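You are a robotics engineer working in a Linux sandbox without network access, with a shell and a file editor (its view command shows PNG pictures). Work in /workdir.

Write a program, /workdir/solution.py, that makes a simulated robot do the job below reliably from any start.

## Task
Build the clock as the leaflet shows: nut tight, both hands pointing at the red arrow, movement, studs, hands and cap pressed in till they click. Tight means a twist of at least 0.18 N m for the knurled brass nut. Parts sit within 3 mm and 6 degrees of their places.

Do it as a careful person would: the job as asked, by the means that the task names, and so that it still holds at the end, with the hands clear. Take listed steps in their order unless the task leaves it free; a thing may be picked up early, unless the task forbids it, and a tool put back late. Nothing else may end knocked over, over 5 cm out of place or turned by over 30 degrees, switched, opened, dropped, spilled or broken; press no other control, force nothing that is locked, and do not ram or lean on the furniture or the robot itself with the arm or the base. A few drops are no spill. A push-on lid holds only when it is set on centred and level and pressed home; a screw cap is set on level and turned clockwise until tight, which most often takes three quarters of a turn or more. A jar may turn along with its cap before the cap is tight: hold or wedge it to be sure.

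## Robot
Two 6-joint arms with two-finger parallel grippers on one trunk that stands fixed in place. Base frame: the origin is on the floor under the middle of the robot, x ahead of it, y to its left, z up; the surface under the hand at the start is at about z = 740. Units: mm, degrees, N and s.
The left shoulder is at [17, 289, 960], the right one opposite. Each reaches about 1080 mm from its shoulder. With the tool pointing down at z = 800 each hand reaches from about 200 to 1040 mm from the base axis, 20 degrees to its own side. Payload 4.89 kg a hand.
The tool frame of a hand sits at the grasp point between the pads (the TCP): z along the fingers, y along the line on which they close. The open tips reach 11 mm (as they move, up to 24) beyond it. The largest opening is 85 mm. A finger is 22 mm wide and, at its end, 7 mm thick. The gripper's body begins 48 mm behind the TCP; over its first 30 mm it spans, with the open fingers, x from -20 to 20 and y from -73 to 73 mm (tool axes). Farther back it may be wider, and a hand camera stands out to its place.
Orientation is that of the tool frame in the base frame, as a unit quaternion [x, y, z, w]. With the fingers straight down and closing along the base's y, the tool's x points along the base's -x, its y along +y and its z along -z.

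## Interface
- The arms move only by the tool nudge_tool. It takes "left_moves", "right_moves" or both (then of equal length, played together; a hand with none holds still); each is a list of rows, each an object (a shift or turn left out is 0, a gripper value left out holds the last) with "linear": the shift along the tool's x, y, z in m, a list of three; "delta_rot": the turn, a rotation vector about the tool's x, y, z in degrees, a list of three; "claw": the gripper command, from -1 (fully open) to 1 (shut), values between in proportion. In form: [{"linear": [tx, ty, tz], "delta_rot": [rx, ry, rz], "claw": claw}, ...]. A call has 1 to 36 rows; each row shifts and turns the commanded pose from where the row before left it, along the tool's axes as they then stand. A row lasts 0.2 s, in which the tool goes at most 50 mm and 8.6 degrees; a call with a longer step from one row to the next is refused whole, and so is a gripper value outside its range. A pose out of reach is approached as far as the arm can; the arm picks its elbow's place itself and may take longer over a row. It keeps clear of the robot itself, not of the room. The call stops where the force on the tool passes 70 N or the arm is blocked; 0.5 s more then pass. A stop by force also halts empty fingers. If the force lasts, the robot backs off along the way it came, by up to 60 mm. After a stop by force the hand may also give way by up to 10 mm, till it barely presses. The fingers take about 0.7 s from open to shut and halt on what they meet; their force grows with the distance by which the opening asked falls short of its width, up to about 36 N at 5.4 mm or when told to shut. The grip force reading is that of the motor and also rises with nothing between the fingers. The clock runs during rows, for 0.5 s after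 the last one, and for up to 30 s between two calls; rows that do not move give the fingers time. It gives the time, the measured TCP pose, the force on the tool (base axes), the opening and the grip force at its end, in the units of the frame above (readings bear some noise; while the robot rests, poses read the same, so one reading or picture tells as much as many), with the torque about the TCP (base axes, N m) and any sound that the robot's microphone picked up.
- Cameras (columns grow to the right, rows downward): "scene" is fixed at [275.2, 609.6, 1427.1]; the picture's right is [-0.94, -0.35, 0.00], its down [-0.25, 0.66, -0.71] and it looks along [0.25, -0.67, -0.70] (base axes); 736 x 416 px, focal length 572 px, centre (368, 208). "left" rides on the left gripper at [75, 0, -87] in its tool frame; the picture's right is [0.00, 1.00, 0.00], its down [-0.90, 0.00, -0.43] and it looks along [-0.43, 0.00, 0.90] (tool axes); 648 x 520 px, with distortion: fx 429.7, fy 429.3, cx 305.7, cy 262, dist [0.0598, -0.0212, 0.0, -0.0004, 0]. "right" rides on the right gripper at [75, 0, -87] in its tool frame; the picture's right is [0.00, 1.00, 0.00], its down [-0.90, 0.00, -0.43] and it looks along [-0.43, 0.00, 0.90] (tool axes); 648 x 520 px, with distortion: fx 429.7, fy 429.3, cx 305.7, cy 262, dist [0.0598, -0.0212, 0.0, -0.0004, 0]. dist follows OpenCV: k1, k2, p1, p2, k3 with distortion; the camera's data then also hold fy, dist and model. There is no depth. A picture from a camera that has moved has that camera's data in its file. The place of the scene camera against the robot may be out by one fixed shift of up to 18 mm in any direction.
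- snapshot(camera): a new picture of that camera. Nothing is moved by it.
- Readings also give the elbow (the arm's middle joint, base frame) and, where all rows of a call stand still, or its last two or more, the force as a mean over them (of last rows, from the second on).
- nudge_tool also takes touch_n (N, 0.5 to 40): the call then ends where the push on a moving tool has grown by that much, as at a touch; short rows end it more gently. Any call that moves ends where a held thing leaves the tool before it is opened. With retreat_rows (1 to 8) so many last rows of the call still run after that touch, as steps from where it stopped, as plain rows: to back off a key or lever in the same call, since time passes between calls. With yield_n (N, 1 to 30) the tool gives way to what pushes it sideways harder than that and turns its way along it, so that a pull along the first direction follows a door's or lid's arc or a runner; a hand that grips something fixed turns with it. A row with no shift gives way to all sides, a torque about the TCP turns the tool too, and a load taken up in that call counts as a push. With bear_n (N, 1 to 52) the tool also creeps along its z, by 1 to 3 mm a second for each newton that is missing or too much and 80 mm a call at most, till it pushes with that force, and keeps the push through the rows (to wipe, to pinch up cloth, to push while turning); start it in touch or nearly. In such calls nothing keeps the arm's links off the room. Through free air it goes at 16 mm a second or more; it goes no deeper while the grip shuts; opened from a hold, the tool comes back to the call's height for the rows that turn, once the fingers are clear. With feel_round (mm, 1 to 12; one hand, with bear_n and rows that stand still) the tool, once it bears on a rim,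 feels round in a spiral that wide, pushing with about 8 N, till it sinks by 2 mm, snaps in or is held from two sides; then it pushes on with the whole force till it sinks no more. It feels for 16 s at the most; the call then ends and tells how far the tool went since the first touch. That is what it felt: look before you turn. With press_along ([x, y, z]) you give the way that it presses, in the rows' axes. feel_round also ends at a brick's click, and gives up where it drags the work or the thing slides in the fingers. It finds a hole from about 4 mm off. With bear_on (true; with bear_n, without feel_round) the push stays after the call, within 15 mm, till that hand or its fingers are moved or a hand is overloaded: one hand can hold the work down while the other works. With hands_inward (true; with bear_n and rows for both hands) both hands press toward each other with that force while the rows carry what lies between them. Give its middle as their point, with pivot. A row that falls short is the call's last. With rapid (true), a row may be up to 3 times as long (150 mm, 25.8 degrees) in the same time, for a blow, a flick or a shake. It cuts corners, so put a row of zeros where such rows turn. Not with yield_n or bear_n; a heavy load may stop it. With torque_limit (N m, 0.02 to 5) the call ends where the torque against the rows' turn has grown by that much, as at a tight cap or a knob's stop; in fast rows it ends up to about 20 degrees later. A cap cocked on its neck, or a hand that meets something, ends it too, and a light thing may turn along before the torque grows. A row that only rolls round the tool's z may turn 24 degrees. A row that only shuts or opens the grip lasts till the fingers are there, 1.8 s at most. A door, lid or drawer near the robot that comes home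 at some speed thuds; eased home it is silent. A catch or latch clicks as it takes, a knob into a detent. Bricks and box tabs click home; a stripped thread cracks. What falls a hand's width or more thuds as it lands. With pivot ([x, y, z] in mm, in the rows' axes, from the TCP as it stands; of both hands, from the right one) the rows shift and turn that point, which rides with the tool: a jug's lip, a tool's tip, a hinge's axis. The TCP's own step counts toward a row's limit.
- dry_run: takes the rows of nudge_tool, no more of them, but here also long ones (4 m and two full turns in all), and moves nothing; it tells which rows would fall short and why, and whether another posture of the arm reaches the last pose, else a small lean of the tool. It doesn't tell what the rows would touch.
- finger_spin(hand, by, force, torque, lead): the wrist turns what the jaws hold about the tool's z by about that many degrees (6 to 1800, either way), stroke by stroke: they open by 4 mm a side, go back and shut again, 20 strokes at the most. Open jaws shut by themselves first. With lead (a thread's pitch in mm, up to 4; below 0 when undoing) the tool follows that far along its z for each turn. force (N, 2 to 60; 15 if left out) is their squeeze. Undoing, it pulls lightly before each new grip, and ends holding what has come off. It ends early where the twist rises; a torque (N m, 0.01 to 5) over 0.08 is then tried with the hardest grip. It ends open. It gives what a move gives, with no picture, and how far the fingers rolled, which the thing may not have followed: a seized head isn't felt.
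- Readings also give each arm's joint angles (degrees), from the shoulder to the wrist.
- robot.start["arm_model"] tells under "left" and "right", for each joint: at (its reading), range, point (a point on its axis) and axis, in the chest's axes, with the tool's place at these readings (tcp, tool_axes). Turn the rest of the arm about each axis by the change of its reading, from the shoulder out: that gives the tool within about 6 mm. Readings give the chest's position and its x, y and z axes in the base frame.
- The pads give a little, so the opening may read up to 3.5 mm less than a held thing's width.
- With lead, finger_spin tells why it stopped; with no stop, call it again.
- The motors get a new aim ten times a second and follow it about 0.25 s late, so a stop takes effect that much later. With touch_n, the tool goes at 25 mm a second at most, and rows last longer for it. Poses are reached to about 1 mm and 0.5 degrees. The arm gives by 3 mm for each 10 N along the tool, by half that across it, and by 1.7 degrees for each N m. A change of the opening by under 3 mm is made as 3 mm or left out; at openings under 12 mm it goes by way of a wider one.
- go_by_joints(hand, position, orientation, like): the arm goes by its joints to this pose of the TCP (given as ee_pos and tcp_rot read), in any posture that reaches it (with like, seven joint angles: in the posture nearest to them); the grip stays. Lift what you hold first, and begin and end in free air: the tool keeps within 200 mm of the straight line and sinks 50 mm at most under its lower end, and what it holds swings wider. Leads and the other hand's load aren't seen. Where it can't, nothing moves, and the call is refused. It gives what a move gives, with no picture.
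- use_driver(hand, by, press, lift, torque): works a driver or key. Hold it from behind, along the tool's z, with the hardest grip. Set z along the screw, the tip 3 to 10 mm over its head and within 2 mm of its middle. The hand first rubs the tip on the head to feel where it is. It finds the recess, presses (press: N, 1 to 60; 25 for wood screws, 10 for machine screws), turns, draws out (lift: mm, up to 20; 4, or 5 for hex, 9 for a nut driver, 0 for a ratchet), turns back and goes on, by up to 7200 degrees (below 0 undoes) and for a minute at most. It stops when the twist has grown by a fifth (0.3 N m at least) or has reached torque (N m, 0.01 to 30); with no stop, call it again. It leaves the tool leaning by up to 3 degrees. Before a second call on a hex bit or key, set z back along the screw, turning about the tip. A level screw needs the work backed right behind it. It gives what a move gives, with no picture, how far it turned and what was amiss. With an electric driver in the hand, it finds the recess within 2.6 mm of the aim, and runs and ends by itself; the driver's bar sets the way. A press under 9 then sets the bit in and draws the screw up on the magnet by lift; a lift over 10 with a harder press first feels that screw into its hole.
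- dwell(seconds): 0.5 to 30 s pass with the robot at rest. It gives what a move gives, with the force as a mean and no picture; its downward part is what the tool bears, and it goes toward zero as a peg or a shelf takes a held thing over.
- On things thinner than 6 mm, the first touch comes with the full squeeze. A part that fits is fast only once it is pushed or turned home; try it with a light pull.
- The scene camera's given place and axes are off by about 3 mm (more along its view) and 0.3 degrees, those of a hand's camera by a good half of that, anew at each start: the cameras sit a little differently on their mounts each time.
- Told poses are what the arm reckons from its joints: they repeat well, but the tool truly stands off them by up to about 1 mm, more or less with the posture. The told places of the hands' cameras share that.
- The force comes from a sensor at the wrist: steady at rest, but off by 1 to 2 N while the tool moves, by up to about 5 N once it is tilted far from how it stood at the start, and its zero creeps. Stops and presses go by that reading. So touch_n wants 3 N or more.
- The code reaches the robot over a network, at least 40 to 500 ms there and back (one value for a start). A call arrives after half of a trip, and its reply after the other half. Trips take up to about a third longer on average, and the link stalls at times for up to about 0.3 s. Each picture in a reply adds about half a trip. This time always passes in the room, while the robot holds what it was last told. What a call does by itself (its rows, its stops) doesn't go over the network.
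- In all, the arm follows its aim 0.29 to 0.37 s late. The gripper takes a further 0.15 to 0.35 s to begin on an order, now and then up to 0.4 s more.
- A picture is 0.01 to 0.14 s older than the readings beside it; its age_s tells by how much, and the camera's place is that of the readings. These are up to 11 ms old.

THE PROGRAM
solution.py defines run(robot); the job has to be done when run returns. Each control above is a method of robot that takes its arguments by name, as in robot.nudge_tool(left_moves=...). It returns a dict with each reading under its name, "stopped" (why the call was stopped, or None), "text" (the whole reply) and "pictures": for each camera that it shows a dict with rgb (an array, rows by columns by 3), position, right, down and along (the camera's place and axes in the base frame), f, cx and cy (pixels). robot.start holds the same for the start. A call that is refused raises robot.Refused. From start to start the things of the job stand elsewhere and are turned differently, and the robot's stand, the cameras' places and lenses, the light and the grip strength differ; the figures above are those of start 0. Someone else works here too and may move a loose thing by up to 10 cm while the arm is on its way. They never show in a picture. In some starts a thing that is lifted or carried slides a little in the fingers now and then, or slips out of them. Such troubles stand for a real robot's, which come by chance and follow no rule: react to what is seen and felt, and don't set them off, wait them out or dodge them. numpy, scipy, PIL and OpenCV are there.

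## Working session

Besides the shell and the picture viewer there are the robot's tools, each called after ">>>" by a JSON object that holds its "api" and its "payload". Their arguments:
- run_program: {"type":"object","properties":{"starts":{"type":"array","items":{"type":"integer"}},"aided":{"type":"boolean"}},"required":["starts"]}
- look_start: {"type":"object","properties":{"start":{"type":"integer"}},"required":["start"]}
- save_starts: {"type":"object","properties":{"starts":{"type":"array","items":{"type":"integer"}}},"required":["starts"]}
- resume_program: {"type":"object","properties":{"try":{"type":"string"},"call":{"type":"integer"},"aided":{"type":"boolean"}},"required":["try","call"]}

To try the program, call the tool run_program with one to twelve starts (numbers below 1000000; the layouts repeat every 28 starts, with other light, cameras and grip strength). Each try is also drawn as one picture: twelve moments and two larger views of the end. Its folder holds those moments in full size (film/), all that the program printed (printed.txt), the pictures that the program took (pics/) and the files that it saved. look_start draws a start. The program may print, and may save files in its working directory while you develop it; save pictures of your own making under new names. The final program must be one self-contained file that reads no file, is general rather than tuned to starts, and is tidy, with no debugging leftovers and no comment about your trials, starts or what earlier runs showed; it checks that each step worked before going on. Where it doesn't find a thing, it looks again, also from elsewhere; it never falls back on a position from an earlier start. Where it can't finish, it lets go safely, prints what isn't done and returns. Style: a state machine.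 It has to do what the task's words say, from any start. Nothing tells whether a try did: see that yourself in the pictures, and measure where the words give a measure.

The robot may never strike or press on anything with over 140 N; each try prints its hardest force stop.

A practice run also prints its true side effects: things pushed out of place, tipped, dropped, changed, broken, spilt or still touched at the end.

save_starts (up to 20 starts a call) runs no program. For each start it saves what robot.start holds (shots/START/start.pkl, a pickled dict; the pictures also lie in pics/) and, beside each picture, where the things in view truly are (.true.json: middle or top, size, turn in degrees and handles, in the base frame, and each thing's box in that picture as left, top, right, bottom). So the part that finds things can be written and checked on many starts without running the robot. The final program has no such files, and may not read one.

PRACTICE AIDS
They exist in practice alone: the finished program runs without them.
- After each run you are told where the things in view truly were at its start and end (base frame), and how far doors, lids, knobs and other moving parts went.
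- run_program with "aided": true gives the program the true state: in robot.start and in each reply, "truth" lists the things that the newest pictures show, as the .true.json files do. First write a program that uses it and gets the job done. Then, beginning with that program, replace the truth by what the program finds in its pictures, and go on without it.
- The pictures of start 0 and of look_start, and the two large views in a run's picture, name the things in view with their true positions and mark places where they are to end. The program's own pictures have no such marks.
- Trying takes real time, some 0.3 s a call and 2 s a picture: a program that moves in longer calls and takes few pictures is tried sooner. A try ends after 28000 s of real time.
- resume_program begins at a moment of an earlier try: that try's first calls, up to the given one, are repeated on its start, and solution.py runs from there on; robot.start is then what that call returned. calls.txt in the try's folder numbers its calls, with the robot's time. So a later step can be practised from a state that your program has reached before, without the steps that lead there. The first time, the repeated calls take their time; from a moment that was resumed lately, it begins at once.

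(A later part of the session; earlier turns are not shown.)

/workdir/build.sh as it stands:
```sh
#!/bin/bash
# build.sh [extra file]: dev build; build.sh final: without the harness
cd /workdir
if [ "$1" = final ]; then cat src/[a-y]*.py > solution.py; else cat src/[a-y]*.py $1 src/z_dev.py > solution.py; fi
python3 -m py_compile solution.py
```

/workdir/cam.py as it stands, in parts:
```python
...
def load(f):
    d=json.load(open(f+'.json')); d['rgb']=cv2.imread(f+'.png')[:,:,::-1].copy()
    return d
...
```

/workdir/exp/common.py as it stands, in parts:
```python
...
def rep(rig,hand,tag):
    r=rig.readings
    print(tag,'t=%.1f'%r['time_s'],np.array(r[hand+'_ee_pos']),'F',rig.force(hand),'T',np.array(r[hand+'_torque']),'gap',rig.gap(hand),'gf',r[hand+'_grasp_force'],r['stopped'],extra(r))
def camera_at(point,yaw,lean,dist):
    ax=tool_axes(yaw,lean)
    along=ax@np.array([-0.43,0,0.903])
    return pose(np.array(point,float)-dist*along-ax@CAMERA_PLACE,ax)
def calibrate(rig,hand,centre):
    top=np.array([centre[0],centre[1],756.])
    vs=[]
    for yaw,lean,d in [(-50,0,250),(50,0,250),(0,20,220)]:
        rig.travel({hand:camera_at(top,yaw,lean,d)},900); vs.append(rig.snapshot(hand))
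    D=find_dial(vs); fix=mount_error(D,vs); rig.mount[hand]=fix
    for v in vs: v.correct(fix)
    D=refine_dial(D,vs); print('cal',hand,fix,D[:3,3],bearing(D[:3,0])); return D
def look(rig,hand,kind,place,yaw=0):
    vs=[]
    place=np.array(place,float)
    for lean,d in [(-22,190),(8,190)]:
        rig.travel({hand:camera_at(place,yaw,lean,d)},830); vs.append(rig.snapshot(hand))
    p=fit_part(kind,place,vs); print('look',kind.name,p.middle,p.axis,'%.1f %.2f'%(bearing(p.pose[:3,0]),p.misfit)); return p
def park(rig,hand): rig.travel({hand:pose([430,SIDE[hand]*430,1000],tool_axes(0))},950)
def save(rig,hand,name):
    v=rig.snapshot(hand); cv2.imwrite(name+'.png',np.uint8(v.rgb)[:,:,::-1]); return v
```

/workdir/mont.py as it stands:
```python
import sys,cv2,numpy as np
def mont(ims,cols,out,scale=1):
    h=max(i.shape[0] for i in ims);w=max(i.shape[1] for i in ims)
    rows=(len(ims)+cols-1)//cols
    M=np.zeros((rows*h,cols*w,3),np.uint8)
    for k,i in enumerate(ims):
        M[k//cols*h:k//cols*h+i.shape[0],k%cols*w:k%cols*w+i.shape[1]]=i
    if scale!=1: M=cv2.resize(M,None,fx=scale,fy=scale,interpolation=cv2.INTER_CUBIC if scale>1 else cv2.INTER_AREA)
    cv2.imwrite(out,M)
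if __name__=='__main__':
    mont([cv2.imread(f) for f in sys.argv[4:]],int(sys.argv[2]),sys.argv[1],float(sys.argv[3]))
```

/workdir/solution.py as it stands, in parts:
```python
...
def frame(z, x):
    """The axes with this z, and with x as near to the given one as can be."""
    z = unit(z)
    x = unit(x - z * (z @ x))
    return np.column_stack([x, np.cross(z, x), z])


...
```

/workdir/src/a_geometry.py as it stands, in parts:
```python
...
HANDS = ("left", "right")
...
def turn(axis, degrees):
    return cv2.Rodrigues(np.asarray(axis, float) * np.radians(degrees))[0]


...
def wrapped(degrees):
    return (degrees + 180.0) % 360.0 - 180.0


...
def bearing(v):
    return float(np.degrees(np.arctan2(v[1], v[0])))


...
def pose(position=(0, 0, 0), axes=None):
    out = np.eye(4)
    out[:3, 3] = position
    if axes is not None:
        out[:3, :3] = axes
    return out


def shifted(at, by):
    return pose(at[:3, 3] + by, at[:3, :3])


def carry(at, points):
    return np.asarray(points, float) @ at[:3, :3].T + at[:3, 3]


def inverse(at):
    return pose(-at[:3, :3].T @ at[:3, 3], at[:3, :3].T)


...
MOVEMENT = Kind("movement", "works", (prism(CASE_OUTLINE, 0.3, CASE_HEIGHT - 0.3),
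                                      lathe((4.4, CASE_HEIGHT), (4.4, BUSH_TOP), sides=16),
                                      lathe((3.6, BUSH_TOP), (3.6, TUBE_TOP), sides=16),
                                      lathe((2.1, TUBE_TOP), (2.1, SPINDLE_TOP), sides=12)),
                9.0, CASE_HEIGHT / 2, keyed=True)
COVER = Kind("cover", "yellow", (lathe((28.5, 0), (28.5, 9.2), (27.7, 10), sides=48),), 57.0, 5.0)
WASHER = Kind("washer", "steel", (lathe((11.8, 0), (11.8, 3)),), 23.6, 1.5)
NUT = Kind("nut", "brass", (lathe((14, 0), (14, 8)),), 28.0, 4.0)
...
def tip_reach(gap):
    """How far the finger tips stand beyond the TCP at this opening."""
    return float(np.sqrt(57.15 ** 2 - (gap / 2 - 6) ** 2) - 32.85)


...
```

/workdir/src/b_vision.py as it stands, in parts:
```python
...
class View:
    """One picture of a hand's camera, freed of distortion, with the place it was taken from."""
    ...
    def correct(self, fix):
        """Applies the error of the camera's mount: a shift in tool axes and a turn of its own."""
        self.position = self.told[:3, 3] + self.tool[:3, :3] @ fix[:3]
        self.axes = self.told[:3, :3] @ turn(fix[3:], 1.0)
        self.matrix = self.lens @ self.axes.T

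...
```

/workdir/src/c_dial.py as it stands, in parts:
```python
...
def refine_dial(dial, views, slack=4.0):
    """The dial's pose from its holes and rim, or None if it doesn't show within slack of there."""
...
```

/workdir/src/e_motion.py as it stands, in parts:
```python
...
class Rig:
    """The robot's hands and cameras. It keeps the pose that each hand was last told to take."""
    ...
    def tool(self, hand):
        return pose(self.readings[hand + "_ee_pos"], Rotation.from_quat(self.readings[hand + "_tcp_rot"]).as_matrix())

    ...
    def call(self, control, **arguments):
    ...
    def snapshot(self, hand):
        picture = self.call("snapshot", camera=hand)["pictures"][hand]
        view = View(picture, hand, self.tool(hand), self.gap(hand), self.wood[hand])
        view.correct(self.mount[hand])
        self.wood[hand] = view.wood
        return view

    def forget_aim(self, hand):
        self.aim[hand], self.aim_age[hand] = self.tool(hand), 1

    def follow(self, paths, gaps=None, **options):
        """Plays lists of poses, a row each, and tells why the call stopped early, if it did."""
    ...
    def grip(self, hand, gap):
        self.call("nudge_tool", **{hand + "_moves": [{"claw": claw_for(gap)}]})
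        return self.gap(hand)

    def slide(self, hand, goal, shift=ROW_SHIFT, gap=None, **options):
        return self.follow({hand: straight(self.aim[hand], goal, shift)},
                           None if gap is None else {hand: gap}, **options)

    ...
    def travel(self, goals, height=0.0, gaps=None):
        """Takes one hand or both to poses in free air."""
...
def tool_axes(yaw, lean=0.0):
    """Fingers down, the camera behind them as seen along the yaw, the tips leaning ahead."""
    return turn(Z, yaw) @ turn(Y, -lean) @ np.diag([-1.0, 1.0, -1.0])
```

View /workdir/v/a.png

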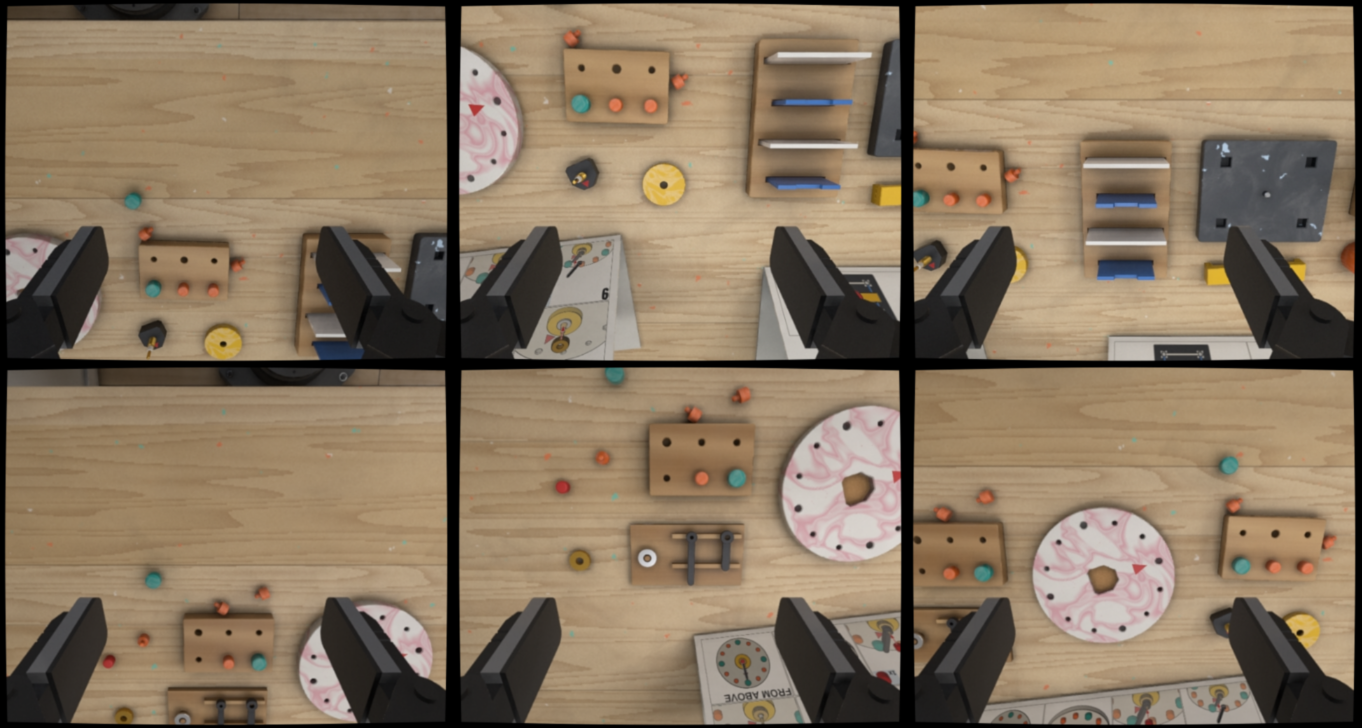

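```bash
cd /workdir && cat >> exp/common.py <<'EOF'
def pick(rig,h,p,tipz,yaw,width=None,extra_gap=12,force=0):
    width=width or p.kind.width
    g=pose(carry(p.pose,Z*tipz)+Z*tip_reach(width),tool_axes(yaw))
    rig.travel({h:shifted(g,40*Z)},850,{h:width+extra_gap}); rig.slide(h,g,10,touch_n=8); rep(rig,h,'down')
    rig.grip(h,force); rep(rig,h,'grip')
    held=inverse(rig.tool(h))@pose(p.pose[:3,3],turn(Z,bearing(p.pose[:3,0])))
    rig.slide(h,shifted(g,50*Z),20); rep(rig,h,'lift'); save(rig,h,'held_'+p.kind.name.replace(' ','_'))
    return held
EOF
cat > exp/e2.py <<'EOF'
def run(robot):
    rig=Rig(robot)
    for h in HANDS: rig.snapshot(h)
    park(rig,'left'); DR=calibrate(rig,'right',(695,-23)); park(rig,'right'); DL=calibrate(rig,'left',(695,-23))
    h='left'
    p=look(rig,h,MOVEMENT,(764,149,748))
    dy=wrapped(bearing(DL[:3,0])-bearing(p.pose[:3,0])); yaw=-dy/2
    held=pick(rig,h,p,18,yaw,9,20)
    seat=DL@inverse(held); print('seat',seat[:3,3])
    rig.travel({h:shifted(seat,20*Z)},850); save(rig,h,'hover_mov')
    rig.follow({h:[rig.aim[h]]*3},bear_n=30,feel_round=3); rep(rig,h,'feel')
    rig.follow({h:[rig.aim[h]]*5},bear_n=30); rep(rig,h,'bear')
    rig.grip(h,30); rep(rig,h,'open'); rig.slide(h,shifted(seat,60*Z)); save(rig,h,'after_mov')
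    p=look(rig,h,COVER,(778,255,745))
    held=pick(rig,h,p,2.5,0)
    seat=pose(DL[:3,3]+16*Z,p.pose[:3,:3])@inverse(held); print('seat',seat[:3,3])
    rig.travel({h:shifted(seat,42*Z)},860); save(rig,h,'hover_cov')
    rig.slide(h,shifted(seat,-3*Z),5,touch_n=5); rep(rig,h,'touch')
    rig.follow({h:[rig.aim[h]]*3},bear_n=10,feel_round=3); rep(rig,h,'feel')
    rig.grip(h,70); rep(rig,h,'open'); rig.slide(h,shifted(seat,70*Z)); save(rig,h,'after_cov')
    park(rig,h); h='right'
    p=look(rig,h,WASHER,(784,-287,758.5))
    p.pose[2,3]=757
    held=pick(rig,h,p,0.5,0)
    seat=pose(DR[:3,3]+26*Z,p.pose[:3,:3])@inverse(held); print('seat',seat[:3,3])
    rig.travel({h:shifted(seat,32*Z)},860); save(rig,h,'hover_was')
    rig.slide(h,shifted(seat,-3*Z),5,touch_n=5); rep(rig,h,'touch')
    rig.grip(h,36); rep(rig,h,'open'); rig.slide(h,shifted(seat,70*Z)); save(rig,h,'after_was')
    p=look(rig,h,NUT,(790,-378,744))
    p.pose[2,3]=740
    held=pick(rig,h,p,2.5,0)
    seat=pose(DR[:3,3]+29*Z,p.pose[:3,:3])@inverse(held); print('seat',seat[:3,3])
    rig.travel({h:shifted(seat,30*Z)},860); save(rig,h,'hover_nut')
    rig.slide(h,shifted(seat,-3*Z),5,touch_n=4); rep(rig,h,'touch'); save(rig,h,'on_nut')
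    for i in range(3):
        rig.call('finger_spin',hand=h,by=720,force=25,torque=0.25,lead=1.5); rep(rig,h,'spin'); save(rig,h,f'spin{i}')
        if rig.readings['stopped']: break
    rig.forget_aim(h); rig.slide(h,shifted(rig.aim[h],70*Z)); save(rig,h,'after_nut')
EOF
cat exp/common.py exp/e2.py > /tmp/x.py && ./build.sh /tmp/x.py
```

```text
(no output)
```

>>> {"api": "run_program", "payload": {"starts": [7], "aided": true}}

```text
start 7: the program ran to its end; ended at 186 s after 85 calls; force stops 0; side effects: none; picture: runs/010_start7/film.png
truly, at the start (base frame, mm): marbled clock dial middle [695.0, -23.0, 748.0], turned 19.0 degrees; yellow centre cover middle [778.0, 255.0, 745.0], turned -178.0 degrees; steel washer middle [784.0, -287.0, 758.0], turned -90.0 degrees; small orange stud middle [645.0, 276.0, 748.0], turned 19.0 degrees; large teal stud middle [548.0, 133.0, 750.0], turned 2.0 degrees; small orange stud middle [596.0, 147.0, 748.0], turned -52.0 degrees; small orange stud middle [676.0, 240.0, 760.0], turned -92.0 degrees; small orange stud middle [675.0, 198.0, 760.0], turned -92.0 degrees; large teal stud middle [674.0, 156.0, 760.0], turned -92.0 degrees; small orange stud middle [588.0, -174.0, 748.0], turned 111.0 degrees; small orange stud middle [607.0, -231.0, 748.0], turned 57.0 degrees; large teal stud middle [566.0, -321.0, 750.0], turned 27.0 degrees; large teal stud middle [683.0, -178.0, 760.0], turned -90.0 degrees; small orange stud middle [683.0, -220.0, 760.0], turned -90.0 degrees; small orange stud middle [659.0, -341.0, 750.0], turned -142.0 degrees; clock movement middle [764.0, 149.0, 766.0], turned -67.0 degrees
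truly, at the end (base frame, mm): marbled clock dial middle [695.0, -19.0, 748.0], turned 19.0 degrees; yellow centre cover middle [695.0, -19.0, 762.0], turned -178.0 degrees; steel washer middle [695.0, -20.0, 769.0], turned -99.0 degrees; small orange stud middle [645.0, 276.0, 748.0], turned 19.0 degrees; large teal stud middle [548.0, 133.0, 750.0], turned 2.0 degrees; small orange stud middle [596.0, 147.0, 748.0], turned -52.0 degrees; small orange stud middle [676.0, 240.0, 760.0], turned -92.0 degrees; small orange stud middle [675.0, 198.0, 760.0], turned -92.0 degrees; large teal stud middle [674.0, 156.0, 760.0], turned -92.0 degrees; small orange stud middle [588.0, -174.0, 748.0], turned 111.0 degrees; small orange stud middle [607.0, -231.0, 748.0], turned 57.0 degrees; large teal stud middle [566.0, -321.0, 750.0], turned 27.0 degrees; small orange stud middle [683.0, -220.0, 760.0], turned -90.0 degrees; clock movement middle [695.0, -19.0, 773.0], turned 19.0 degrees; knurled brass nut middle [706.0, -83.0, 760.0], turned 65.0 degrees; short hour hand middle [775.0, -185.0, 759.0], turned -90.0 degrees
real time 181 s, cpu 6 s
```

```bash
cd /workdir && R=$(ls -d runs/* | tail -1) && sed 's/; the commanded pose[^"]*//g' $R/notes.txt | cut -c1-420; ls $R; python3 mont.py v/a.png 4 0.55 $R/{held_movement,hover_mov,after_mov,held_cover,hover_cov,after_cov,held_washer,after_was,held_nut,on_nut,spin0,after_nut}.png
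```

```text
[9] cal right [-0.85  0.39  3.77  0.05  0.08  0.05] [694.93 -21.93 740.16] 108.90715336449107
[16] cal left [-0.89  0.93 -0.71 -0.11  0.09  0.06] [695.45 -22.96 739.86] 108.90371817497484
[20] look movement [765.07 149.03 747.47] [0. 0. 1.] 22.7 0.19
[22] down t=46.5 [764.5 148.7 781.7] F [-0.3 -0.2  0.5] T [ 0.03 -0.07  0.03] gap 28.4 gf 0.1 None []
[23] grip t=48.4 [764.5 148.7 781.9] F [-0.2 -0.1  0.5] T [-0.01 -0.03  0.02] gap 9.6 gf 23.0 None []
[24] lift t=50.1 [764.8 148.5 831. ] F [ 0.2 -0.1 -0.7] T [0.   0.03 0.01] gap 9.6 gf 23.1 None []
[25] seat [695.74 -23.54 782.29]
[28] feel t=59.6 [695.6 -22.6 787.7] F [0.3 0.6 3. ] T [-0.01  0.03  0.03] gap 9.6 gf 22.9 stopped in row 3 (left hand): it sank and bears again, or is held from two sides
[29] bear t=61.6 [695.7 -22.7 787.7] F [-10.    4.8  29.4] T [0.04 0.25 0.  ] gap 9.6 gf 22.6 None []
[30] open t=64.1 [695.7 -22.6 787.7] F [ 0.3 -0.2  0.3] T [0.02 0.03 0.01] gap 30.4 gf 0.1 None []
[36] look cover [777.7  254.88 746.68] [0. 0. 1.] 0.0 0.06
[38] down t=77.8 [777.4 255.1 763.9] F [-0.3 -0.5  0.2] T [ 0.07 -0.07  0.03] gap 69.2 gf 0.1 None []
[39] grip t=80.3 [777.5 255.1 764. ] F [-0.1 -0.4  0.1] T [ 0.06 -0.05  0.04] gap 56.8 gf 22.7 None []
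[40] lift t=82.0 [777.5 255.  813.8] F [-0.1 -0.7 -0.4] T [ 0.06 -0.03  0.01] gap 56.8 gf 23.0 None []
[41] seat [695.25 -22.73 778.18]
[44] touch t=89.7 [695.8 -23.2 780.8] F [ 0.  -0.3  0.8] T [0.04 0.   0.  ] gap 56.8 gf 22.9 stopped in row 10 (left hand): the force on the tool changed by as much as was asked"stopped in row 10 (left hand): the force on the tool changed by as much as was asked"]
[45] feel t=96.7 [694.5 -24.  780.3] F [-0.3 -0.4  0.6] T [0.   0.   0.02] gap 56.8 gf 22.9 stopped in row 3 (left hand): it sank and bears again, or is held from two sides
[46] open t=98.4 [694.5 -23.9 780.2] F [ 0.   0.1 -0.4] T [-0.04 -0.02  0.02] gap 70.0 gf 0.0 None []
[53] look washer [ 783.79 -286.05  760.16] [0. 0. 1.] 0.0 0.05
[55] down t=118.1 [ 784.  -286.6  781.6] F [-0.4 -0.4  0.4] T [ 0.06 -0.05  0.01] gap 35.6 gf 0.0 None []
[56] grip t=119.9 [ 784.1 -286.6  781.8] F [-0.2 -0.7  0.3] T [ 0.1  -0.02  0.01] gap 24.0 gf 23.2 None []
[57] lift t=121.5 [ 784.  -286.6  831.6] F [-0.5 -0.5 -0.4] T [ 0.07 -0.06  0.  ] gap 24.0 gf 22.9 None []
[58] seat [695.24 -22.47 790.96]
[61] touch t=126.8 [695.7 -23.  823. ] F [-0.9  0.   0.5] T [ 0.   -0.11  0.01] gap 0.0 gf 18.5 stopped in row 1 (right hand): the held thing left the tool
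[62] open t=128.6 [695.6 -23.  823. ] F [-0.8 -0.2  0.3] T [ 0.02 -0.1   0.01] gap 36.0 gf 0.2 None []
[68] look nut [ 791.65 -377.98  743.5 ] [0. 0. 1.] 0.0 0.12
[70] down t=142.7 [ 791.5 -378.   766.1] F [-0.5 -0.2  0.1] T [ 0.04 -0.07  0.01] gap 40.0 gf 0.1 None []
[71] grip t=144.3 [ 791.6 -378.   766.2] F [-0.5  0.1  0.3] T [-0.02 -0.07  0.02] gap 28.0 gf 22.5 None []
[72] lift t=146.0 [ 791.7 -378.   816.5] F [-0.3  0.  -0.9] T [ 0.   -0.04  0.  ] gap 28.0 gf 22.8 None []
[73] seat [694.88 -21.95 795.36]
[76] touch t=153.3 [694.4 -22.9 824.5] F [-1.6  0.8 -0.1] T [ 0.08 -0.11 -0.01] gap 28.0 gf 23.1 stopped in row 2 (right hand): the force on the tool changed by as much as was asked"stopped in row 2 (right hand): the force on the tool changed by as much as was asked"]
[78] spin t=176.0 [693.1 -23.2 823.2] F [-0.8 -0.1 -0.2] T [-0.01 -0.11 -0.01] gap 0.0 gf 16.5 the grip shut on nothing ['fingers rolled: 130.0', 'strokes: 2', 'stopped: the grip shut on nothing']
[80] spin t=179.3 [693.1 -23.2 823.2] F [-0.7  0.  -0.1] T [ 0.   -0.09  0.  ] gap 0.0 gf 16.4 the jaws are shut, and hold nothing ['fingers rolled: 0.0', 'strokes: 0', 'stopped: the jaws are shut, and hold nothing']
[82] spin t=182.5 [693.1 -23.2 823.2] F [-0.9  0.1 -0.2] T [-0.02 -0.12  0.  ] gap 0.0 gf 16.3 the jaws are shut, and hold nothing ['fingers rolled: 0.0', 'strokes: 0', 'stopped: the jaws are shut, and hold nothing']
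after_cov.png
after_mov.png
after_nut.png
after_was.png
calls.txt
film
film.png
held_cover.png
held_movement.png
held_nut.png
held_washer.png
hover_cov.png
hover_mov.png
hover_nut.png
hover_was.png
log.pkl
notes.txt
on_nut.png
pics
printed.txt
solution.py
spin0.png
spin1.png
spin2.png
```

View /workdir/v/a.png

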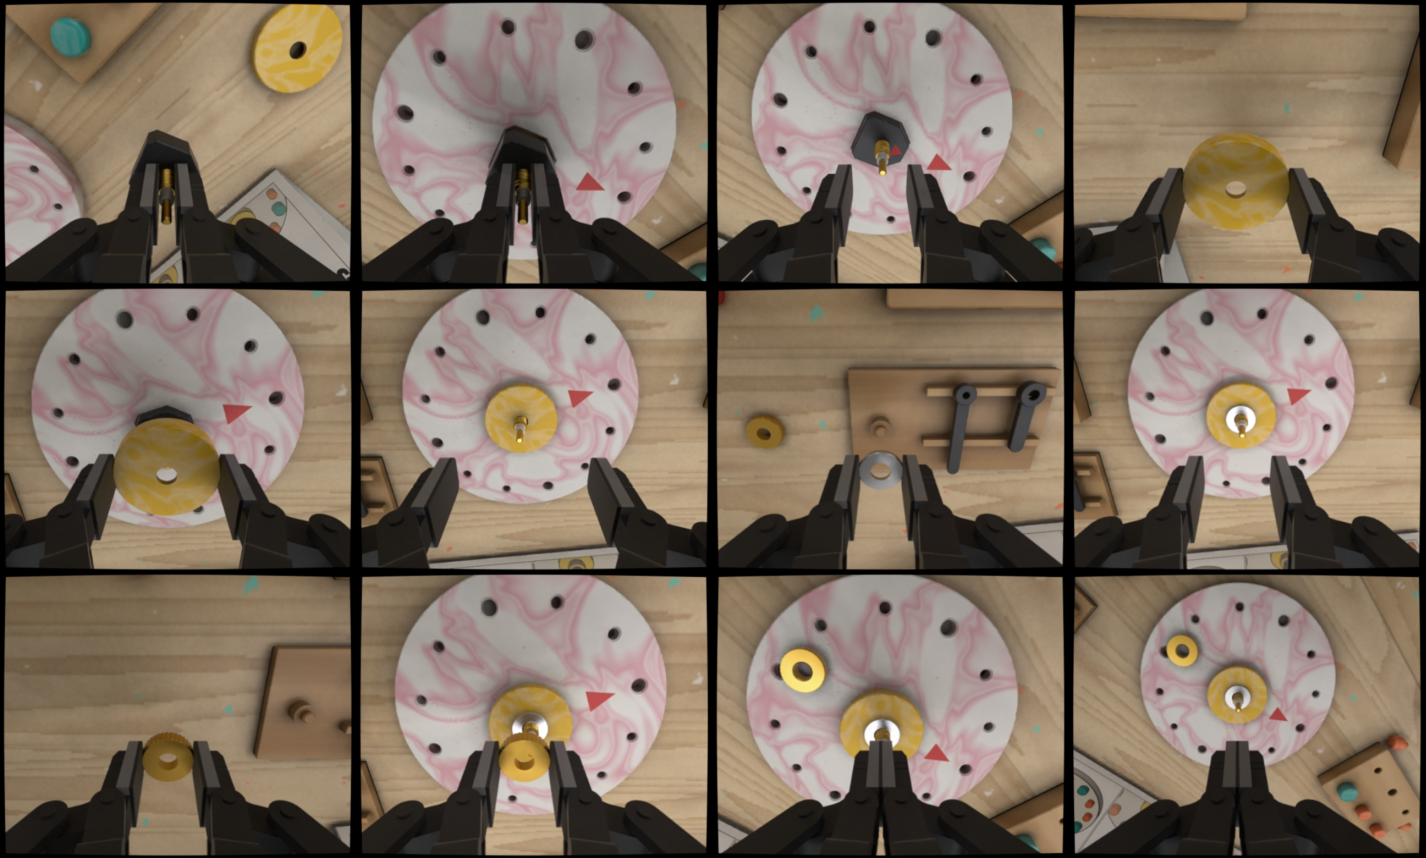

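```bash
cd /workdir && cat > lg.py <<'EOF'
import pickle,sys
def calls(run):
    out=[]
    with open(run+'/log.pkl','rb') as f:
        while True:
            try: out.append(pickle.load(f))
            except EOFError: return out
if __name__=='__main__':
    for i,(n,kw,r) in enumerate(calls(sys.argv[1])):
        ex=[l.split('; the comm')[0] for l in r['text'].split('\n') if not l.startswith(('left_','right_','chest','time_s','left j','right j'))]
        if n!='snapshot' and i and ex: print(i,n,{k:v for k,v in kw.items() if 'moves' not in k},ex)
EOF
python3 lg.py runs/010_start7
```

```text
28 nudge_tool {'bear_n': 30, 'feel_round': 3} ['the left tool went since the first touch: [0.0, 0.3, -7.8]', 'heard: snap', 'stopped in row 3 (left hand): it sank and bears again, or is held from two sides']
44 nudge_tool {'touch_n': 5} ['stopped in row 10 (left hand): the force on the tool changed by as much as was asked']
45 nudge_tool {'bear_n': 10, 'feel_round': 3} ['the left tool went since the first touch: [-1.4, -1.0, -0.4]', 'stopped in row 3 (left hand): it sank and bears again, or is held from two sides']
61 nudge_tool {'touch_n': 5} ['stopped in row 1 (right hand): the held thing left the tool']
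76 nudge_tool {'touch_n': 4} ['stopped in row 2 (right hand): the force on the tool changed by as much as was asked']
78 finger_spin {'hand': 'right', 'by': 720, 'force': 25, 'torque': 0.25, 'lead': 1.5} ['fingers rolled: 130.0', 'strokes: 2', 'stopped: the grip shut on nothing']
80 finger_spin {'hand': 'right', 'by': 720, 'force': 25, 'torque': 0.25, 'lead': 1.5} ['fingers rolled: 0.0', 'strokes: 0', 'stopped: the jaws are shut, and hold nothing']
82 finger_spin {'hand': 'right', 'by': 720, 'force': 25, 'torque': 0.25, 'lead': 1.5} ['fingers rolled: 0.0', 'strokes: 0', 'stopped: the jaws are shut, and hold nothing']
```

```bash
cd /workdir && cat >> dev.py <<'EOF'
from lg import calls
def views_of(run,mount=None):
    """{call number: View} of a logged try"""
    out={};wood={};rd={}
    for i,(n,kw,r) in enumerate(calls(run)):
        rd.update(r)
        if n=='snapshot' and kw['camera'] in HANDS:
            h=kw['camera'];p=dict(r['pictures'][h]);p['rgb']=cv2.imdecode(p['rgb'],1)
            v=View(p,h,pose(rd[h+'_ee_pos'],Rotation.from_quat(rd[h+'_tcp_rot']).as_matrix()),rd[h+'_finger_gap'],wood.get(h));wood[h]=v.wood
            if mount: v.correct(np.array(mount[h]))
            v.truth=r.get('truth');out[i]=v
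    return out
EOF
cat > t.py <<'EOF'
exec(open('dev.py').read())
V=views_of('runs/010_start7',{'right':[-0.85,0.39,3.77,0.05,0.08,0.05],'left':[-0.89,0.93,-0.71,-0.11,0.09,0.06]})
D0=pose([695,-22,740],turn(Z,109))
for i,v in V.items():
    D=refine_dial(D0,[v],7)
    if D is not None: print(i,v.hand,D[:3,3],'%.1f'%bearing(D[:3,0]),[(t['name'][:8],t['centre']) for t in v.truth if t['name'][:4] in('marb','cloc','yell','stee','knur')])
EOF
python3 t.py; python3 -c "
import cv2
a=cv2.imread('runs/010_start7/film.png');print(a.shape)"; ls runs/010_start7/film
```

```text
2 right [695.09 -21.72 739.66] 108.9 [('marbled ', [695.0, -23.0, 748.0]), ('yellow c', [778.0, 255.0, 745.0]), ('steel wa', [784.0, -287.0, 758.0]), ('clock mo', [764.0, 149.0, 766.0])]
5 right [694.92 -21.91 740.18] 108.9 [('marbled ', [695.0, -23.0, 748.0]), ('yellow c', [778.0, 255.0, 745.0]), ('steel wa', [784.0, -287.0, 758.0]), ('clock mo', [764.0, 149.0, 766.0])]
7 right [694.91 -21.92 740.16] 108.9 [('marbled ', [695.0, -23.0, 748.0]), ('yellow c', [778.0, 255.0, 745.0]), ('steel wa', [784.0, -287.0, 758.0]), ('clock mo', [764.0, 149.0, 766.0])]
9 right [695.22 -21.91 739.88] 108.9 [('marbled ', [695.0, -23.0, 748.0]), ('yellow c', [778.0, 255.0, 745.0]), ('steel wa', [784.0, -287.0, 758.0]), ('clock mo', [764.0, 149.0, 766.0])]
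12 left [695.41 -22.98 739.85] 108.9 [('marbled ', [695.0, -23.0, 748.0]), ('yellow c', [778.0, 255.0, 745.0]), ('steel wa', [784.0, -287.0, 758.0]), ('clock mo', [764.0, 149.0, 766.0])]
14 left [695.48 -22.86 739.65] 108.9 [('marbled ', [695.0, -23.0, 748.0]), ('yellow c', [778.0, 255.0, 745.0]), ('steel wa', [784.0, -287.0, 758.0]), ('clock mo', [764.0, 149.0, 766.0])]
16 left [695.59 -22.96 739.88] 108.9 [('marbled ', [695.0, -23.0, 748.0]), ('yellow c', [778.0, 255.0, 745.0]), ('steel wa', [784.0, -287.0, 758.0]), ('clock mo', [764.0, 149.0, 766.0])]
18 left [695.2  -22.75 740.34] 108.9 [('marbled ', [695.0, -23.0, 748.0]), ('yellow c', [778.0, 255.0, 745.0]), ('steel wa', [784.0, -287.0, 758.0]), ('clock mo', [764.0, 149.0, 766.0])]
20 left [695.16 -22.85 740.04] 108.9 [('marbled ', [695.0, -23.0, 748.0]), ('yellow c', [778.0, 255.0, 745.0]), ('steel wa', [784.0, -287.0, 758.0]), ('clock mo', [764.0, 149.0, 766.0])]
27 left [695.12 -22.87 740.06] 108.9 [('marbled ', [695.0, -23.0, 748.0]), ('yellow c', [778.0, 255.0, 745.0]), ('steel wa', [784.0, -287.0, 758.0]), ('clock mo', [695.0, -24.0, 786.0])]
32 left [695.39 -23.04 739.94] 108.9 [('marbled ', [695.0, -23.0, 748.0]), ('yellow c', [778.0, 255.0, 745.0]), ('steel wa', [784.0, -287.0, 758.0]), ('clock mo', [695.0, -23.0, 773.0])]
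43 left [695.2  -22.76 739.6 ] 108.9 [('marbled ', [695.0, -23.0, 748.0]), ('yellow c', [696.0, -23.0, 801.0]), ('steel wa', [784.0, -287.0, 758.0]), ('clock mo', [695.0, -23.0, 773.0])]
48 left [693.99 -24.68 740.01] 108.9 [('marbled ', [694.0, -25.0, 748.0]), ('yellow c', [695.0, -24.0, 762.0]), ('steel wa', [784.0, -287.0, 758.0]), ('clock mo', [694.0, -25.0, 773.0])]
60 right [694.54 -18.03 740.13] 108.9 [('marbled ', [695.0, -19.0, 748.0]), ('yellow c', [695.0, -19.0, 762.0]), ('steel wa', [695.0, -19.0, 769.0]), ('clock mo', [695.0, -19.0, 773.0])]
64 right [694.39 -18.   740.02] 108.9 [('marbled ', [695.0, -19.0, 748.0]), ('yellow c', [695.0, -19.0, 762.0]), ('steel wa', [695.0, -19.0, 769.0]), ('clock mo', [695.0, -19.0, 773.0])]
75 right [694.73 -17.85 740.11] 108.9 [('marbled ', [695.0, -19.0, 748.0]), ('yellow c', [695.0, -19.0, 762.0]), ('steel wa', [695.0, -19.0, 769.0]), ('clock mo', [695.0, -19.0, 773.0])]
77 right [694.65 -17.96 740.05] 108.9 [('marbled ', [695.0, -19.0, 748.0]), ('yellow c', [695.0, -19.0, 762.0]), ('steel wa', [695.0, -19.0, 769.0]), ('clock mo', [695.0, -19.0, 773.0])]
79 right [694.64 -18.11 740.14] 108.9 [('marbled ', [695.0, -19.0, 748.0]), ('yellow c', [695.0, -19.0, 762.0]), ('steel wa', [695.0, -20.0, 769.0]), ('clock mo', [695.0, -19.0, 773.0])]
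81 right [694.63 -18.12 740.14] 108.9 [('marbled ', [695.0, -19.0, 748.0]), ('yellow c', [695.0, -19.0, 762.0]), ('steel wa', [695.0, -20.0, 769.0]), ('clock mo', [695.0, -19.0, 773.0])]
83 right [694.64 -18.12 740.13] 108.9 [('marbled ', [695.0, -19.0, 748.0]), ('yellow c', [695.0, -19.0, 762.0]), ('steel wa', [695.0, -20.0, 769.0]), ('clock mo', [695.0, -19.0, 773.0])]
85 right [694.39 -18.33 740.  ] 108.9 [('marbled ', [695.0, -19.0, 748.0]), ('yellow c', [695.0, -19.0, 762.0]), ('steel wa', [695.0, -20.0, 769.0]), ('clock mo', [695.0, -19.0, 773.0])]
(1000, 1280, 3)
00_0s.png
01_12s.png
02_29s.png
03_50s.png
04_62s.png
05_75s.png
06_86s.png
07_105s.png
08_120s.png
09_143s.png
10_176s.png
11_186s.png
```

```bash
cd /workdir && cat > src/z_dev.py <<'EOF'


# ---- development harness (not part of the final program)
import pickle as _pickle, time as _time
np.set_printoptions(precision=2, suppress=True, linewidth=220)
_RESUME = None


class _Recorder:
    def __init__(self, robot):
        self.robot, self.Refused, self.start, self.n = robot, robot.Refused, robot.start, 0
        self.file, self.old = open("log.pkl", "wb"), None
        if _RESUME:
            self.old = open("/workdir/runs/%s/log.pkl" % _RESUME[0], "rb")
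            self.start = self.replay("start")
        self.store("start", {}, self.start)

    def replay(self, name):
        was, _, reply = _pickle.load(self.old)
        assert was == name, "replay differs at call %d: %s, was %s" % (self.n + 1, name, was)
        reply["pictures"] = {c: dict(p, rgb=cv2.imdecode(p["rgb"], 1)) for c, p in reply["pictures"].items()}
        return reply

    def store(self, name, kw, reply):
        out = dict(reply)
        out["pictures"] = {c: dict(p, rgb=cv2.imencode(".png", p["rgb"])[1]) for c, p in reply.get("pictures", {}).items()}
        _pickle.dump((name, kw, out), self.file); self.file.flush()

    def __getattr__(self, name):
        def call(**kw):
            if _RESUME and self.n < _RESUME[1]:
                reply = self.replay(name)
            else:
                reply = getattr(self.robot, name)(**kw)
            self.n += 1
            self.store(name, kw, reply)
            return reply
        return call


_run = run


def run(robot):
    import traceback
    recorder, out, plain = _Recorder(robot), open("notes.txt", "w"), print
    def to_file(*a, **k):
        plain(f"[{recorder.n}]", *a, file=out); out.flush()
    globals()["print"] = to_file
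    globals()["_recorder"] = recorder
    t = _time.time()
    try:
        _run(recorder)
    except Exception:
        to_file(traceback.format_exc())
        plain("CRASH", traceback.format_exc()[-200:])
    plain("real time %.0f s, cpu %.0f s" % (_time.time() - t, _time.process_time()))
EOF
cat > build.sh <<'EOF'
#!/bin/bash
# build.sh [extra files]: dev build (RES="run call" replays a log first); build.sh final: without the harness
cd /workdir
if [ "$1" = final ]; then cat src/[a-y]*.py > solution.py; else cat src/[a-y]*.py "$@" src/z_dev.py > solution.py; fi
if [ -n "$RES" ]; then set -- $RES; sed -i "s/^_RESUME = None/_RESUME = ('$1', $2)/" solution.py; fi
python3 -m py_compile solution.py
EOF
cat > exp/e3.py <<'EOF'
def run(robot):
    rig=Rig(robot)
    for h in HANDS: rig.snapshot(h)
    park(rig,'left'); DR=calibrate(rig,'right',(695,-23)); park(rig,'right'); DL=calibrate(rig,'left',(695,-23))
    h='left'
    p=look(rig,h,MOVEMENT,(764,149,748))
    dy=wrapped(bearing(DL[:3,0])-bearing(p.pose[:3,0])); yaw=-dy/2
    held=pick(rig,h,p,18,yaw,9,20)
    seat=DL@inverse(held); print('seat',seat[:3,3])
    rig.travel({h:shifted(seat,20*Z)},850); save(rig,h,'hover_mov')
    rig.follow({h:[rig.aim[h]]*3},bear_n=30,feel_round=3); rep(rig,h,'feel')
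    rig.follow({h:[rig.aim[h]]*5},bear_n=30); rep(rig,h,'bear')
    rig.grip(h,30); rep(rig,h,'open'); rig.slide(h,shifted(seat,60*Z)); save(rig,h,'after_mov')
    def side(h,name):
        rig.travel({h:camera_at((695,-23,775),0,-35,175)},860,{h:85}); save(rig,h,name+'_top')
        rig.travel({h:camera_at((695,-23,785),0,40,175)@pose((0,0,0),turn(X,0))},860,{h:85}); save(rig,h,name)
    side(h,'side_mov')
    p=look(rig,h,COVER,(778,255,745))
    held=pick(rig,h,p,2.5,0)
    rig.travel({h:pose((600,100,900),frame(np.array([1,-1,-.3]),Z))},860)
    rig.travel({'right':pose((640,-40,860),frame(np.array([0.3,1,0.1]),Z))},900); save(rig,'right','under_cover'); park(rig,'right')
    seat=pose(DL[:3,3]+17*Z,p.pose[:3,:3])@inverse(held); print('seat',seat[:3,3])
    rig.travel({h:shifted(seat,70*Z)},860); save(rig,h,'hover_cov')
    rig.slide(h,shifted(seat,-3*Z),5,touch_n=5); rep(rig,h,'touch')
    rig.grip(h,70); rep(rig,h,'open'); rig.slide(h,shifted(seat,70*Z)); save(rig,h,'after_cov')
    side(h,'side_cov')
    park(rig,h); h='right'
    p=look(rig,h,WASHER,(784,-287,758.5))
    p.pose[2,3]=757
    held=pick(rig,h,p,0.5,0)
    seat=pose(DR[:3,3]+27*Z,p.pose[:3,:3])@inverse(held); print('seat',seat[:3,3])
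    rig.travel({h:shifted(seat,60*Z)},860); save(rig,h,'hover_was')
    rig.slide(h,shifted(seat,-3*Z),5,touch_n=5); rep(rig,h,'touch')
    rig.grip(h,36); rep(rig,h,'open'); rig.slide(h,shifted(seat,70*Z)); save(rig,h,'after_was')
    side(h,'side_was')
    p=look(rig,h,NUT,(790,-378,744))
    p.pose[2,3]=740
    held=pick(rig,h,p,2.5,0)
    seat=pose(DR[:3,3]+30*Z,p.pose[:3,:3])@inverse(held); print('seat',seat[:3,3])
    rig.travel({h:shifted(seat,60*Z)},860); save(rig,h,'hover_nut')
    rig.slide(h,shifted(seat,-3*Z),5,touch_n=4); rep(rig,h,'touch'); save(rig,h,'on_nut')
    for i in range(3):
        rig.call('finger_spin',hand=h,by=720,force=25,torque=0.25,lead=1.5); rep(rig,h,'spin'); save(rig,h,f'spin{i}')
        if rig.readings['stopped']: break
    rig.forget_aim(h); rig.slide(h,shifted(rig.aim[h],70*Z)); save(rig,h,'after_nut')
    side(h,'side_nut')
EOF
sed -i "s/r\['stopped'\],extra(r))/[l.split('; the comm')[0][-75:] for l in extra(r)])/" exp/common.py
RES="010_start7 32" ./build.sh exp/common.py exp/e3.py; sed -n '30,34p' runs/010_start7/calls.txt | cut -c1-150
```

```text
30 64.1 s nudge_tool
31 65.6 s nudge_tool
32 66.1 s snapshot
33 69.3 s nudge_tool
34 69.8 s snapshot
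```

>>> {"api": "resume_program", "payload": {"try": "010_start7", "call": 32, "aided": true}}

```text
start 7: the program ran to its end; ended at 67 s after 0 calls; force stops 0; side effects: none; picture: runs/011_start7/film.png
truly, at the start (base frame, mm): marbled clock dial middle [695.0, -23.0, 748.0], turned 19.0 degrees; yellow centre cover middle [778.0, 255.0, 745.0], turned -178.0 degrees; steel washer middle [784.0, -287.0, 758.0], turned -90.0 degrees; small orange stud middle [645.0, 276.0, 748.0], turned 19.0 degrees; large teal stud middle [548.0, 133.0, 750.0], turned 2.0 degrees; small orange stud middle [596.0, 147.0, 748.0], turned -52.0 degrees; small orange stud middle [676.0, 240.0, 760.0], turned -92.0 degrees; small orange stud middle [675.0, 198.0, 760.0], turned -92.0 degrees; large teal stud middle [674.0, 156.0, 760.0], turned -92.0 degrees; small orange stud middle [588.0, -174.0, 748.0], turned 111.0 degrees; small orange stud middle [607.0, -231.0, 748.0], turned 57.0 degrees; large teal stud middle [566.0, -321.0, 750.0], turned 27.0 degrees; large teal stud middle [683.0, -178.0, 760.0], turned -90.0 degrees; small orange stud middle [683.0, -220.0, 760.0], turned -90.0 degrees; small orange stud middle [659.0, -341.0, 750.0], turned -142.0 degrees; clock movement middle [764.0, 149.0, 766.0], turned -67.0 degrees
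truly, at the end (base frame, mm): marbled clock dial middle [695.0, -23.0, 748.0], turned 19.0 degrees; steel washer middle [784.0, -287.0, 758.0], turned -90.0 degrees; large teal stud middle [548.0, 133.0, 750.0], turned 2.0 degrees; small orange stud middle [596.0, 147.0, 748.0], turned -52.0 degrees; small orange stud middle [675.0, 198.0, 760.0], turned -92.0 degrees; large teal stud middle [674.0, 156.0, 760.0], turned -92.0 degrees; small orange stud middle [588.0, -174.0, 748.0], turned 111.0 degrees; small orange stud middle [607.0, -231.0, 748.0], turned 57.0 degrees; large teal stud middle [566.0, -321.0, 750.0], turned 27.0 degrees; large teal stud middle [683.0, -178.0, 760.0], turned -90.0 degrees; small orange stud middle [683.0, -220.0, 760.0], turned -90.0 degrees; small orange stud middle [659.0, -341.0, 750.0], turned -142.0 degrees; clock movement middle [695.0, -23.0, 773.0], turned 19.0 degrees; knurled brass nut middle [792.0, -378.0, 744.0], turned 87.0 degrees; short hour hand middle [775.0, -185.0, 759.0], turned -90.0 degrees; long minute hand middle [785.0, -230.0, 759.0], turned -90.0 degrees
CRASH ~~~^^^^^^^^^^^^^^^^^^^^
  File "solution.py", line 753, in route
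    raise Trouble(f"the {hand} hand can't reach {goal[:3, 3].round()}")
<run_path>.Trouble: the left hand can't reach [736. -23. 833.]

real time 3 s, cpu 4 s
```

```bash
cd /workdir && sed -i "s/0,-35,175/0,-24,160/; s/0,40,175/0,45,190/" exp/e3.py && RES="010_start7 32" ./build.sh exp/common.py exp/e3.py
```

```text
(no output)
```

>>> {"api": "resume_program", "payload": {"try": "010_start7", "call": 32}}

```text
start 7: the program ran to its end; ended at 94 s after 13 calls; force stops 0; side effects: clock cover is still touched; picture: runs/012_start7/film.png
truly, at the start (base frame, mm): marbled clock dial middle [695.0, -23.0, 748.0], turned 19.0 degrees; yellow centre cover middle [778.0, 255.0, 745.0], turned -178.0 degrees; steel washer middle [784.0, -287.0, 758.0], turned -90.0 degrees; small orange stud middle [645.0, 276.0, 748.0], turned 19.0 degrees; large teal stud middle [548.0, 133.0, 750.0], turned 2.0 degrees; small orange stud middle [596.0, 147.0, 748.0], turned -52.0 degrees; small orange stud middle [676.0, 240.0, 760.0], turned -92.0 degrees; small orange stud middle [675.0, 198.0, 760.0], turned -92.0 degrees; large teal stud middle [674.0, 156.0, 760.0], turned -92.0 degrees; small orange stud middle [588.0, -174.0, 748.0], turned 111.0 degrees; small orange stud middle [607.0, -231.0, 748.0], turned 57.0 degrees; large teal stud middle [566.0, -321.0, 750.0], turned 27.0 degrees; large teal stud middle [683.0, -178.0, 760.0], turned -90.0 degrees; small orange stud middle [683.0, -220.0, 760.0], turned -90.0 degrees; small orange stud middle [659.0, -341.0, 750.0], turned -142.0 degrees; clock movement middle [764.0, 149.0, 766.0], turned -67.0 degrees
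truly, at the end (base frame, mm): marbled clock dial middle [695.0, -23.0, 748.0], turned 19.0 degrees; yellow centre cover middle [778.0, 255.0, 795.0], turned -178.0 degrees; steel washer middle [784.0, -287.0, 758.0], turned -90.0 degrees; small orange stud middle [645.0, 276.0, 748.0], turned 19.0 degrees; large teal stud middle [548.0, 133.0, 750.0], turned 2.0 degrees; small orange stud middle [596.0, 147.0, 748.0], turned -52.0 degrees; small orange stud middle [676.0, 240.0, 760.0], turned -92.0 degrees; small orange stud middle [675.0, 198.0, 760.0], turned -92.0 degrees; large teal stud middle [674.0, 156.0, 760.0], turned -92.0 degrees; small orange stud middle [588.0, -174.0, 748.0], turned 111.0 degrees; small orange stud middle [607.0, -231.0, 748.0], turned 57.0 degrees; large teal stud middle [566.0, -321.0, 750.0], turned 27.0 degrees; large teal stud middle [683.0, -178.0, 760.0], turned -90.0 degrees; small orange stud middle [683.0, -220.0, 760.0], turned -90.0 degrees; small orange stud middle [659.0, -341.0, 750.0], turned -142.0 degrees; clock movement middle [695.0, -23.0, 773.0], turned 19.0 degrees
CRASH ~~~^^^^^^^^^^^^^^^^^^^^
  File "solution.py", line 753, in route
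    raise Trouble(f"the {hand} hand can't reach {goal[:3, 3].round()}")
<run_path>.Trouble: the left hand can't reach [600. 100. 900.]

real time 25 s, cpu 4 s
```

```bash
cd /workdir && R=$(ls -d runs/* | tail -1) && tail -n +9 $R/notes.txt | cut -c1-330; ls $R | tr '\n' ' '
```

```text
[29] bear t=61.6 [695.7 -22.7 787.7] F [-10.    4.8  29.4] T [0.04 0.25 0.  ] gap 9.6 gf 22.6 []
[30] open t=64.1 [695.7 -22.6 787.7] F [ 0.3 -0.2  0.3] T [0.02 0.03 0.01] gap 30.4 gf 0.1 []
[40] look cover [777.83 255.1  745.92] [0. 0. 1.] 0.0 0.13
[42] down t=88.5 [777.4 255.4 763.6] F [ 0.1 -0.5  0.2] T [ 0.08 -0.01  0.01] gap 68.8 gf 0.0 []
[43] grip t=91.0 [777.5 255.4 763.7] F [-0.1 -0.3  0.6] T [ 0.05 -0.05  0.01] gap 56.8 gf 22.9 []
[44] lift t=92.7 [777.3 255.5 813.4] F [ 0.8 -0.5 -0.5] T [0.1  0.06 0.  ] gap 56.8 gf 22.7 []
[45] Traceback (most recent call last):
  File "solution.py", line 916, in run
    _run(recorder)
    ~~~~^^^^^^^^^^
  File "solution.py", line 837, in run
    rig.travel({h:pose((600,100,900),frame(np.array([1,-1,-.3]),Z))},860)
    ~~~~~~~~~~^^^^^^^^^^^^^^^^^^^^^^^^^^^^^^^^^^^^^^^^^^^^^^^^^^^^^^^^^^^
  File "solution.py", line 771, in travel
    stopped = self.follow({hand: self.route(hand, goal, height) for hand, goal in goals.items()}, gaps)
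                                 ~~~~~~~~~~^^^^^^^^^^^^^^^^^^^^
  File "solution.py", line 753, in route
    raise Trouble(f"the {hand} hand can't reach {goal[:3, 3].round()}")
<run_path>.Trouble: the left hand can't reach [600. 100. 900.]

after_mov.png calls.txt film film.png held_cover.png held_movement.png hover_mov.png log.pkl notes.txt pics printed.txt side_mov.png side_mov_top.png solution.py 
```

```bash
cd /workdir && sed -i "/600,100,900/d; /under_cover/d" exp/e3.py && RES="012_start7 45" ./build.sh exp/common.py exp/e3.py; tail -3 runs/012_start7/calls.txt
```

```text
43 91.0 s nudge_tool
44 92.7 s nudge_tool
45 93.2 s snapshot
```

>>> {"api": "resume_program", "payload": {"try": "012_start7", "call": 45}}

```text
start 7: the program ran to its end; ended at 342 s after 55 calls; force stops 0; side effects: none; picture: runs/013_start7/film.png
truly, at the start (base frame, mm): marbled clock dial middle [695.0, -23.0, 748.0], turned 19.0 degrees; yellow centre cover middle [778.0, 255.0, 745.0], turned -178.0 degrees; steel washer middle [784.0, -287.0, 758.0], turned -90.0 degrees; small orange stud middle [645.0, 276.0, 748.0], turned 19.0 degrees; large teal stud middle [548.0, 133.0, 750.0], turned 2.0 degrees; small orange stud middle [596.0, 147.0, 748.0], turned -52.0 degrees; small orange stud middle [676.0, 240.0, 760.0], turned -92.0 degrees; small orange stud middle [675.0, 198.0, 760.0], turned -92.0 degrees; large teal stud middle [674.0, 156.0, 760.0], turned -92.0 degrees; small orange stud middle [588.0, -174.0, 748.0], turned 111.0 degrees; small orange stud middle [607.0, -231.0, 748.0], turned 57.0 degrees; large teal stud middle [566.0, -321.0, 750.0], turned 27.0 degrees; large teal stud middle [683.0, -178.0, 760.0], turned -90.0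 degrees; small orange stud middle [683.0, -220.0, 760.0], turned -90.0 degrees; small orange stud middle [659.0, -341.0, 750.0], turned -142.0 degrees; clock movement middle [764.0, 149.0, 766.0], turned -67.0 degrees
truly, at the end (base frame, mm): marbled clock dial middle [696.0, -24.0, 748.0], turned 28.0 degrees; yellow centre cover middle [695.0, -24.0, 762.0], turned -169.0 degrees; steel washer middle [784.0, -279.0, 758.0], turned -85.0 degrees; small orange stud middle [645.0, 276.0, 748.0], turned 19.0 degrees; large teal stud middle [548.0, 133.0, 750.0], turned 2.0 degrees; small orange stud middle [596.0, 147.0, 748.0], turned -52.0 degrees; small orange stud middle [676.0, 240.0, 760.0], turned -92.0 degrees; small orange stud middle [675.0, 198.0, 760.0], turned -92.0 degrees; large teal stud middle [674.0, 156.0, 760.0], turned -92.0 degrees; small orange stud middle [588.0, -174.0, 748.0], turned 111.0 degrees; small orange stud middle [607.0, -231.0, 748.0], turned 57.0 degrees; large teal stud middle [566.0, -321.0, 750.0], turned 27.0 degrees; large teal stud middle [683.0, -178.0, 760.0], turned -90.0 degrees; small orange stud middle [683.0, -220.0, 760.0], turned -90.0 degrees; small orange stud middle [659.0, -341.0, 750.0], turned -142.0 degrees; clock movement middle [696.0, -24.0, 773.0], turned 28.0 degrees
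real time 263 s, cpu 7 s
```

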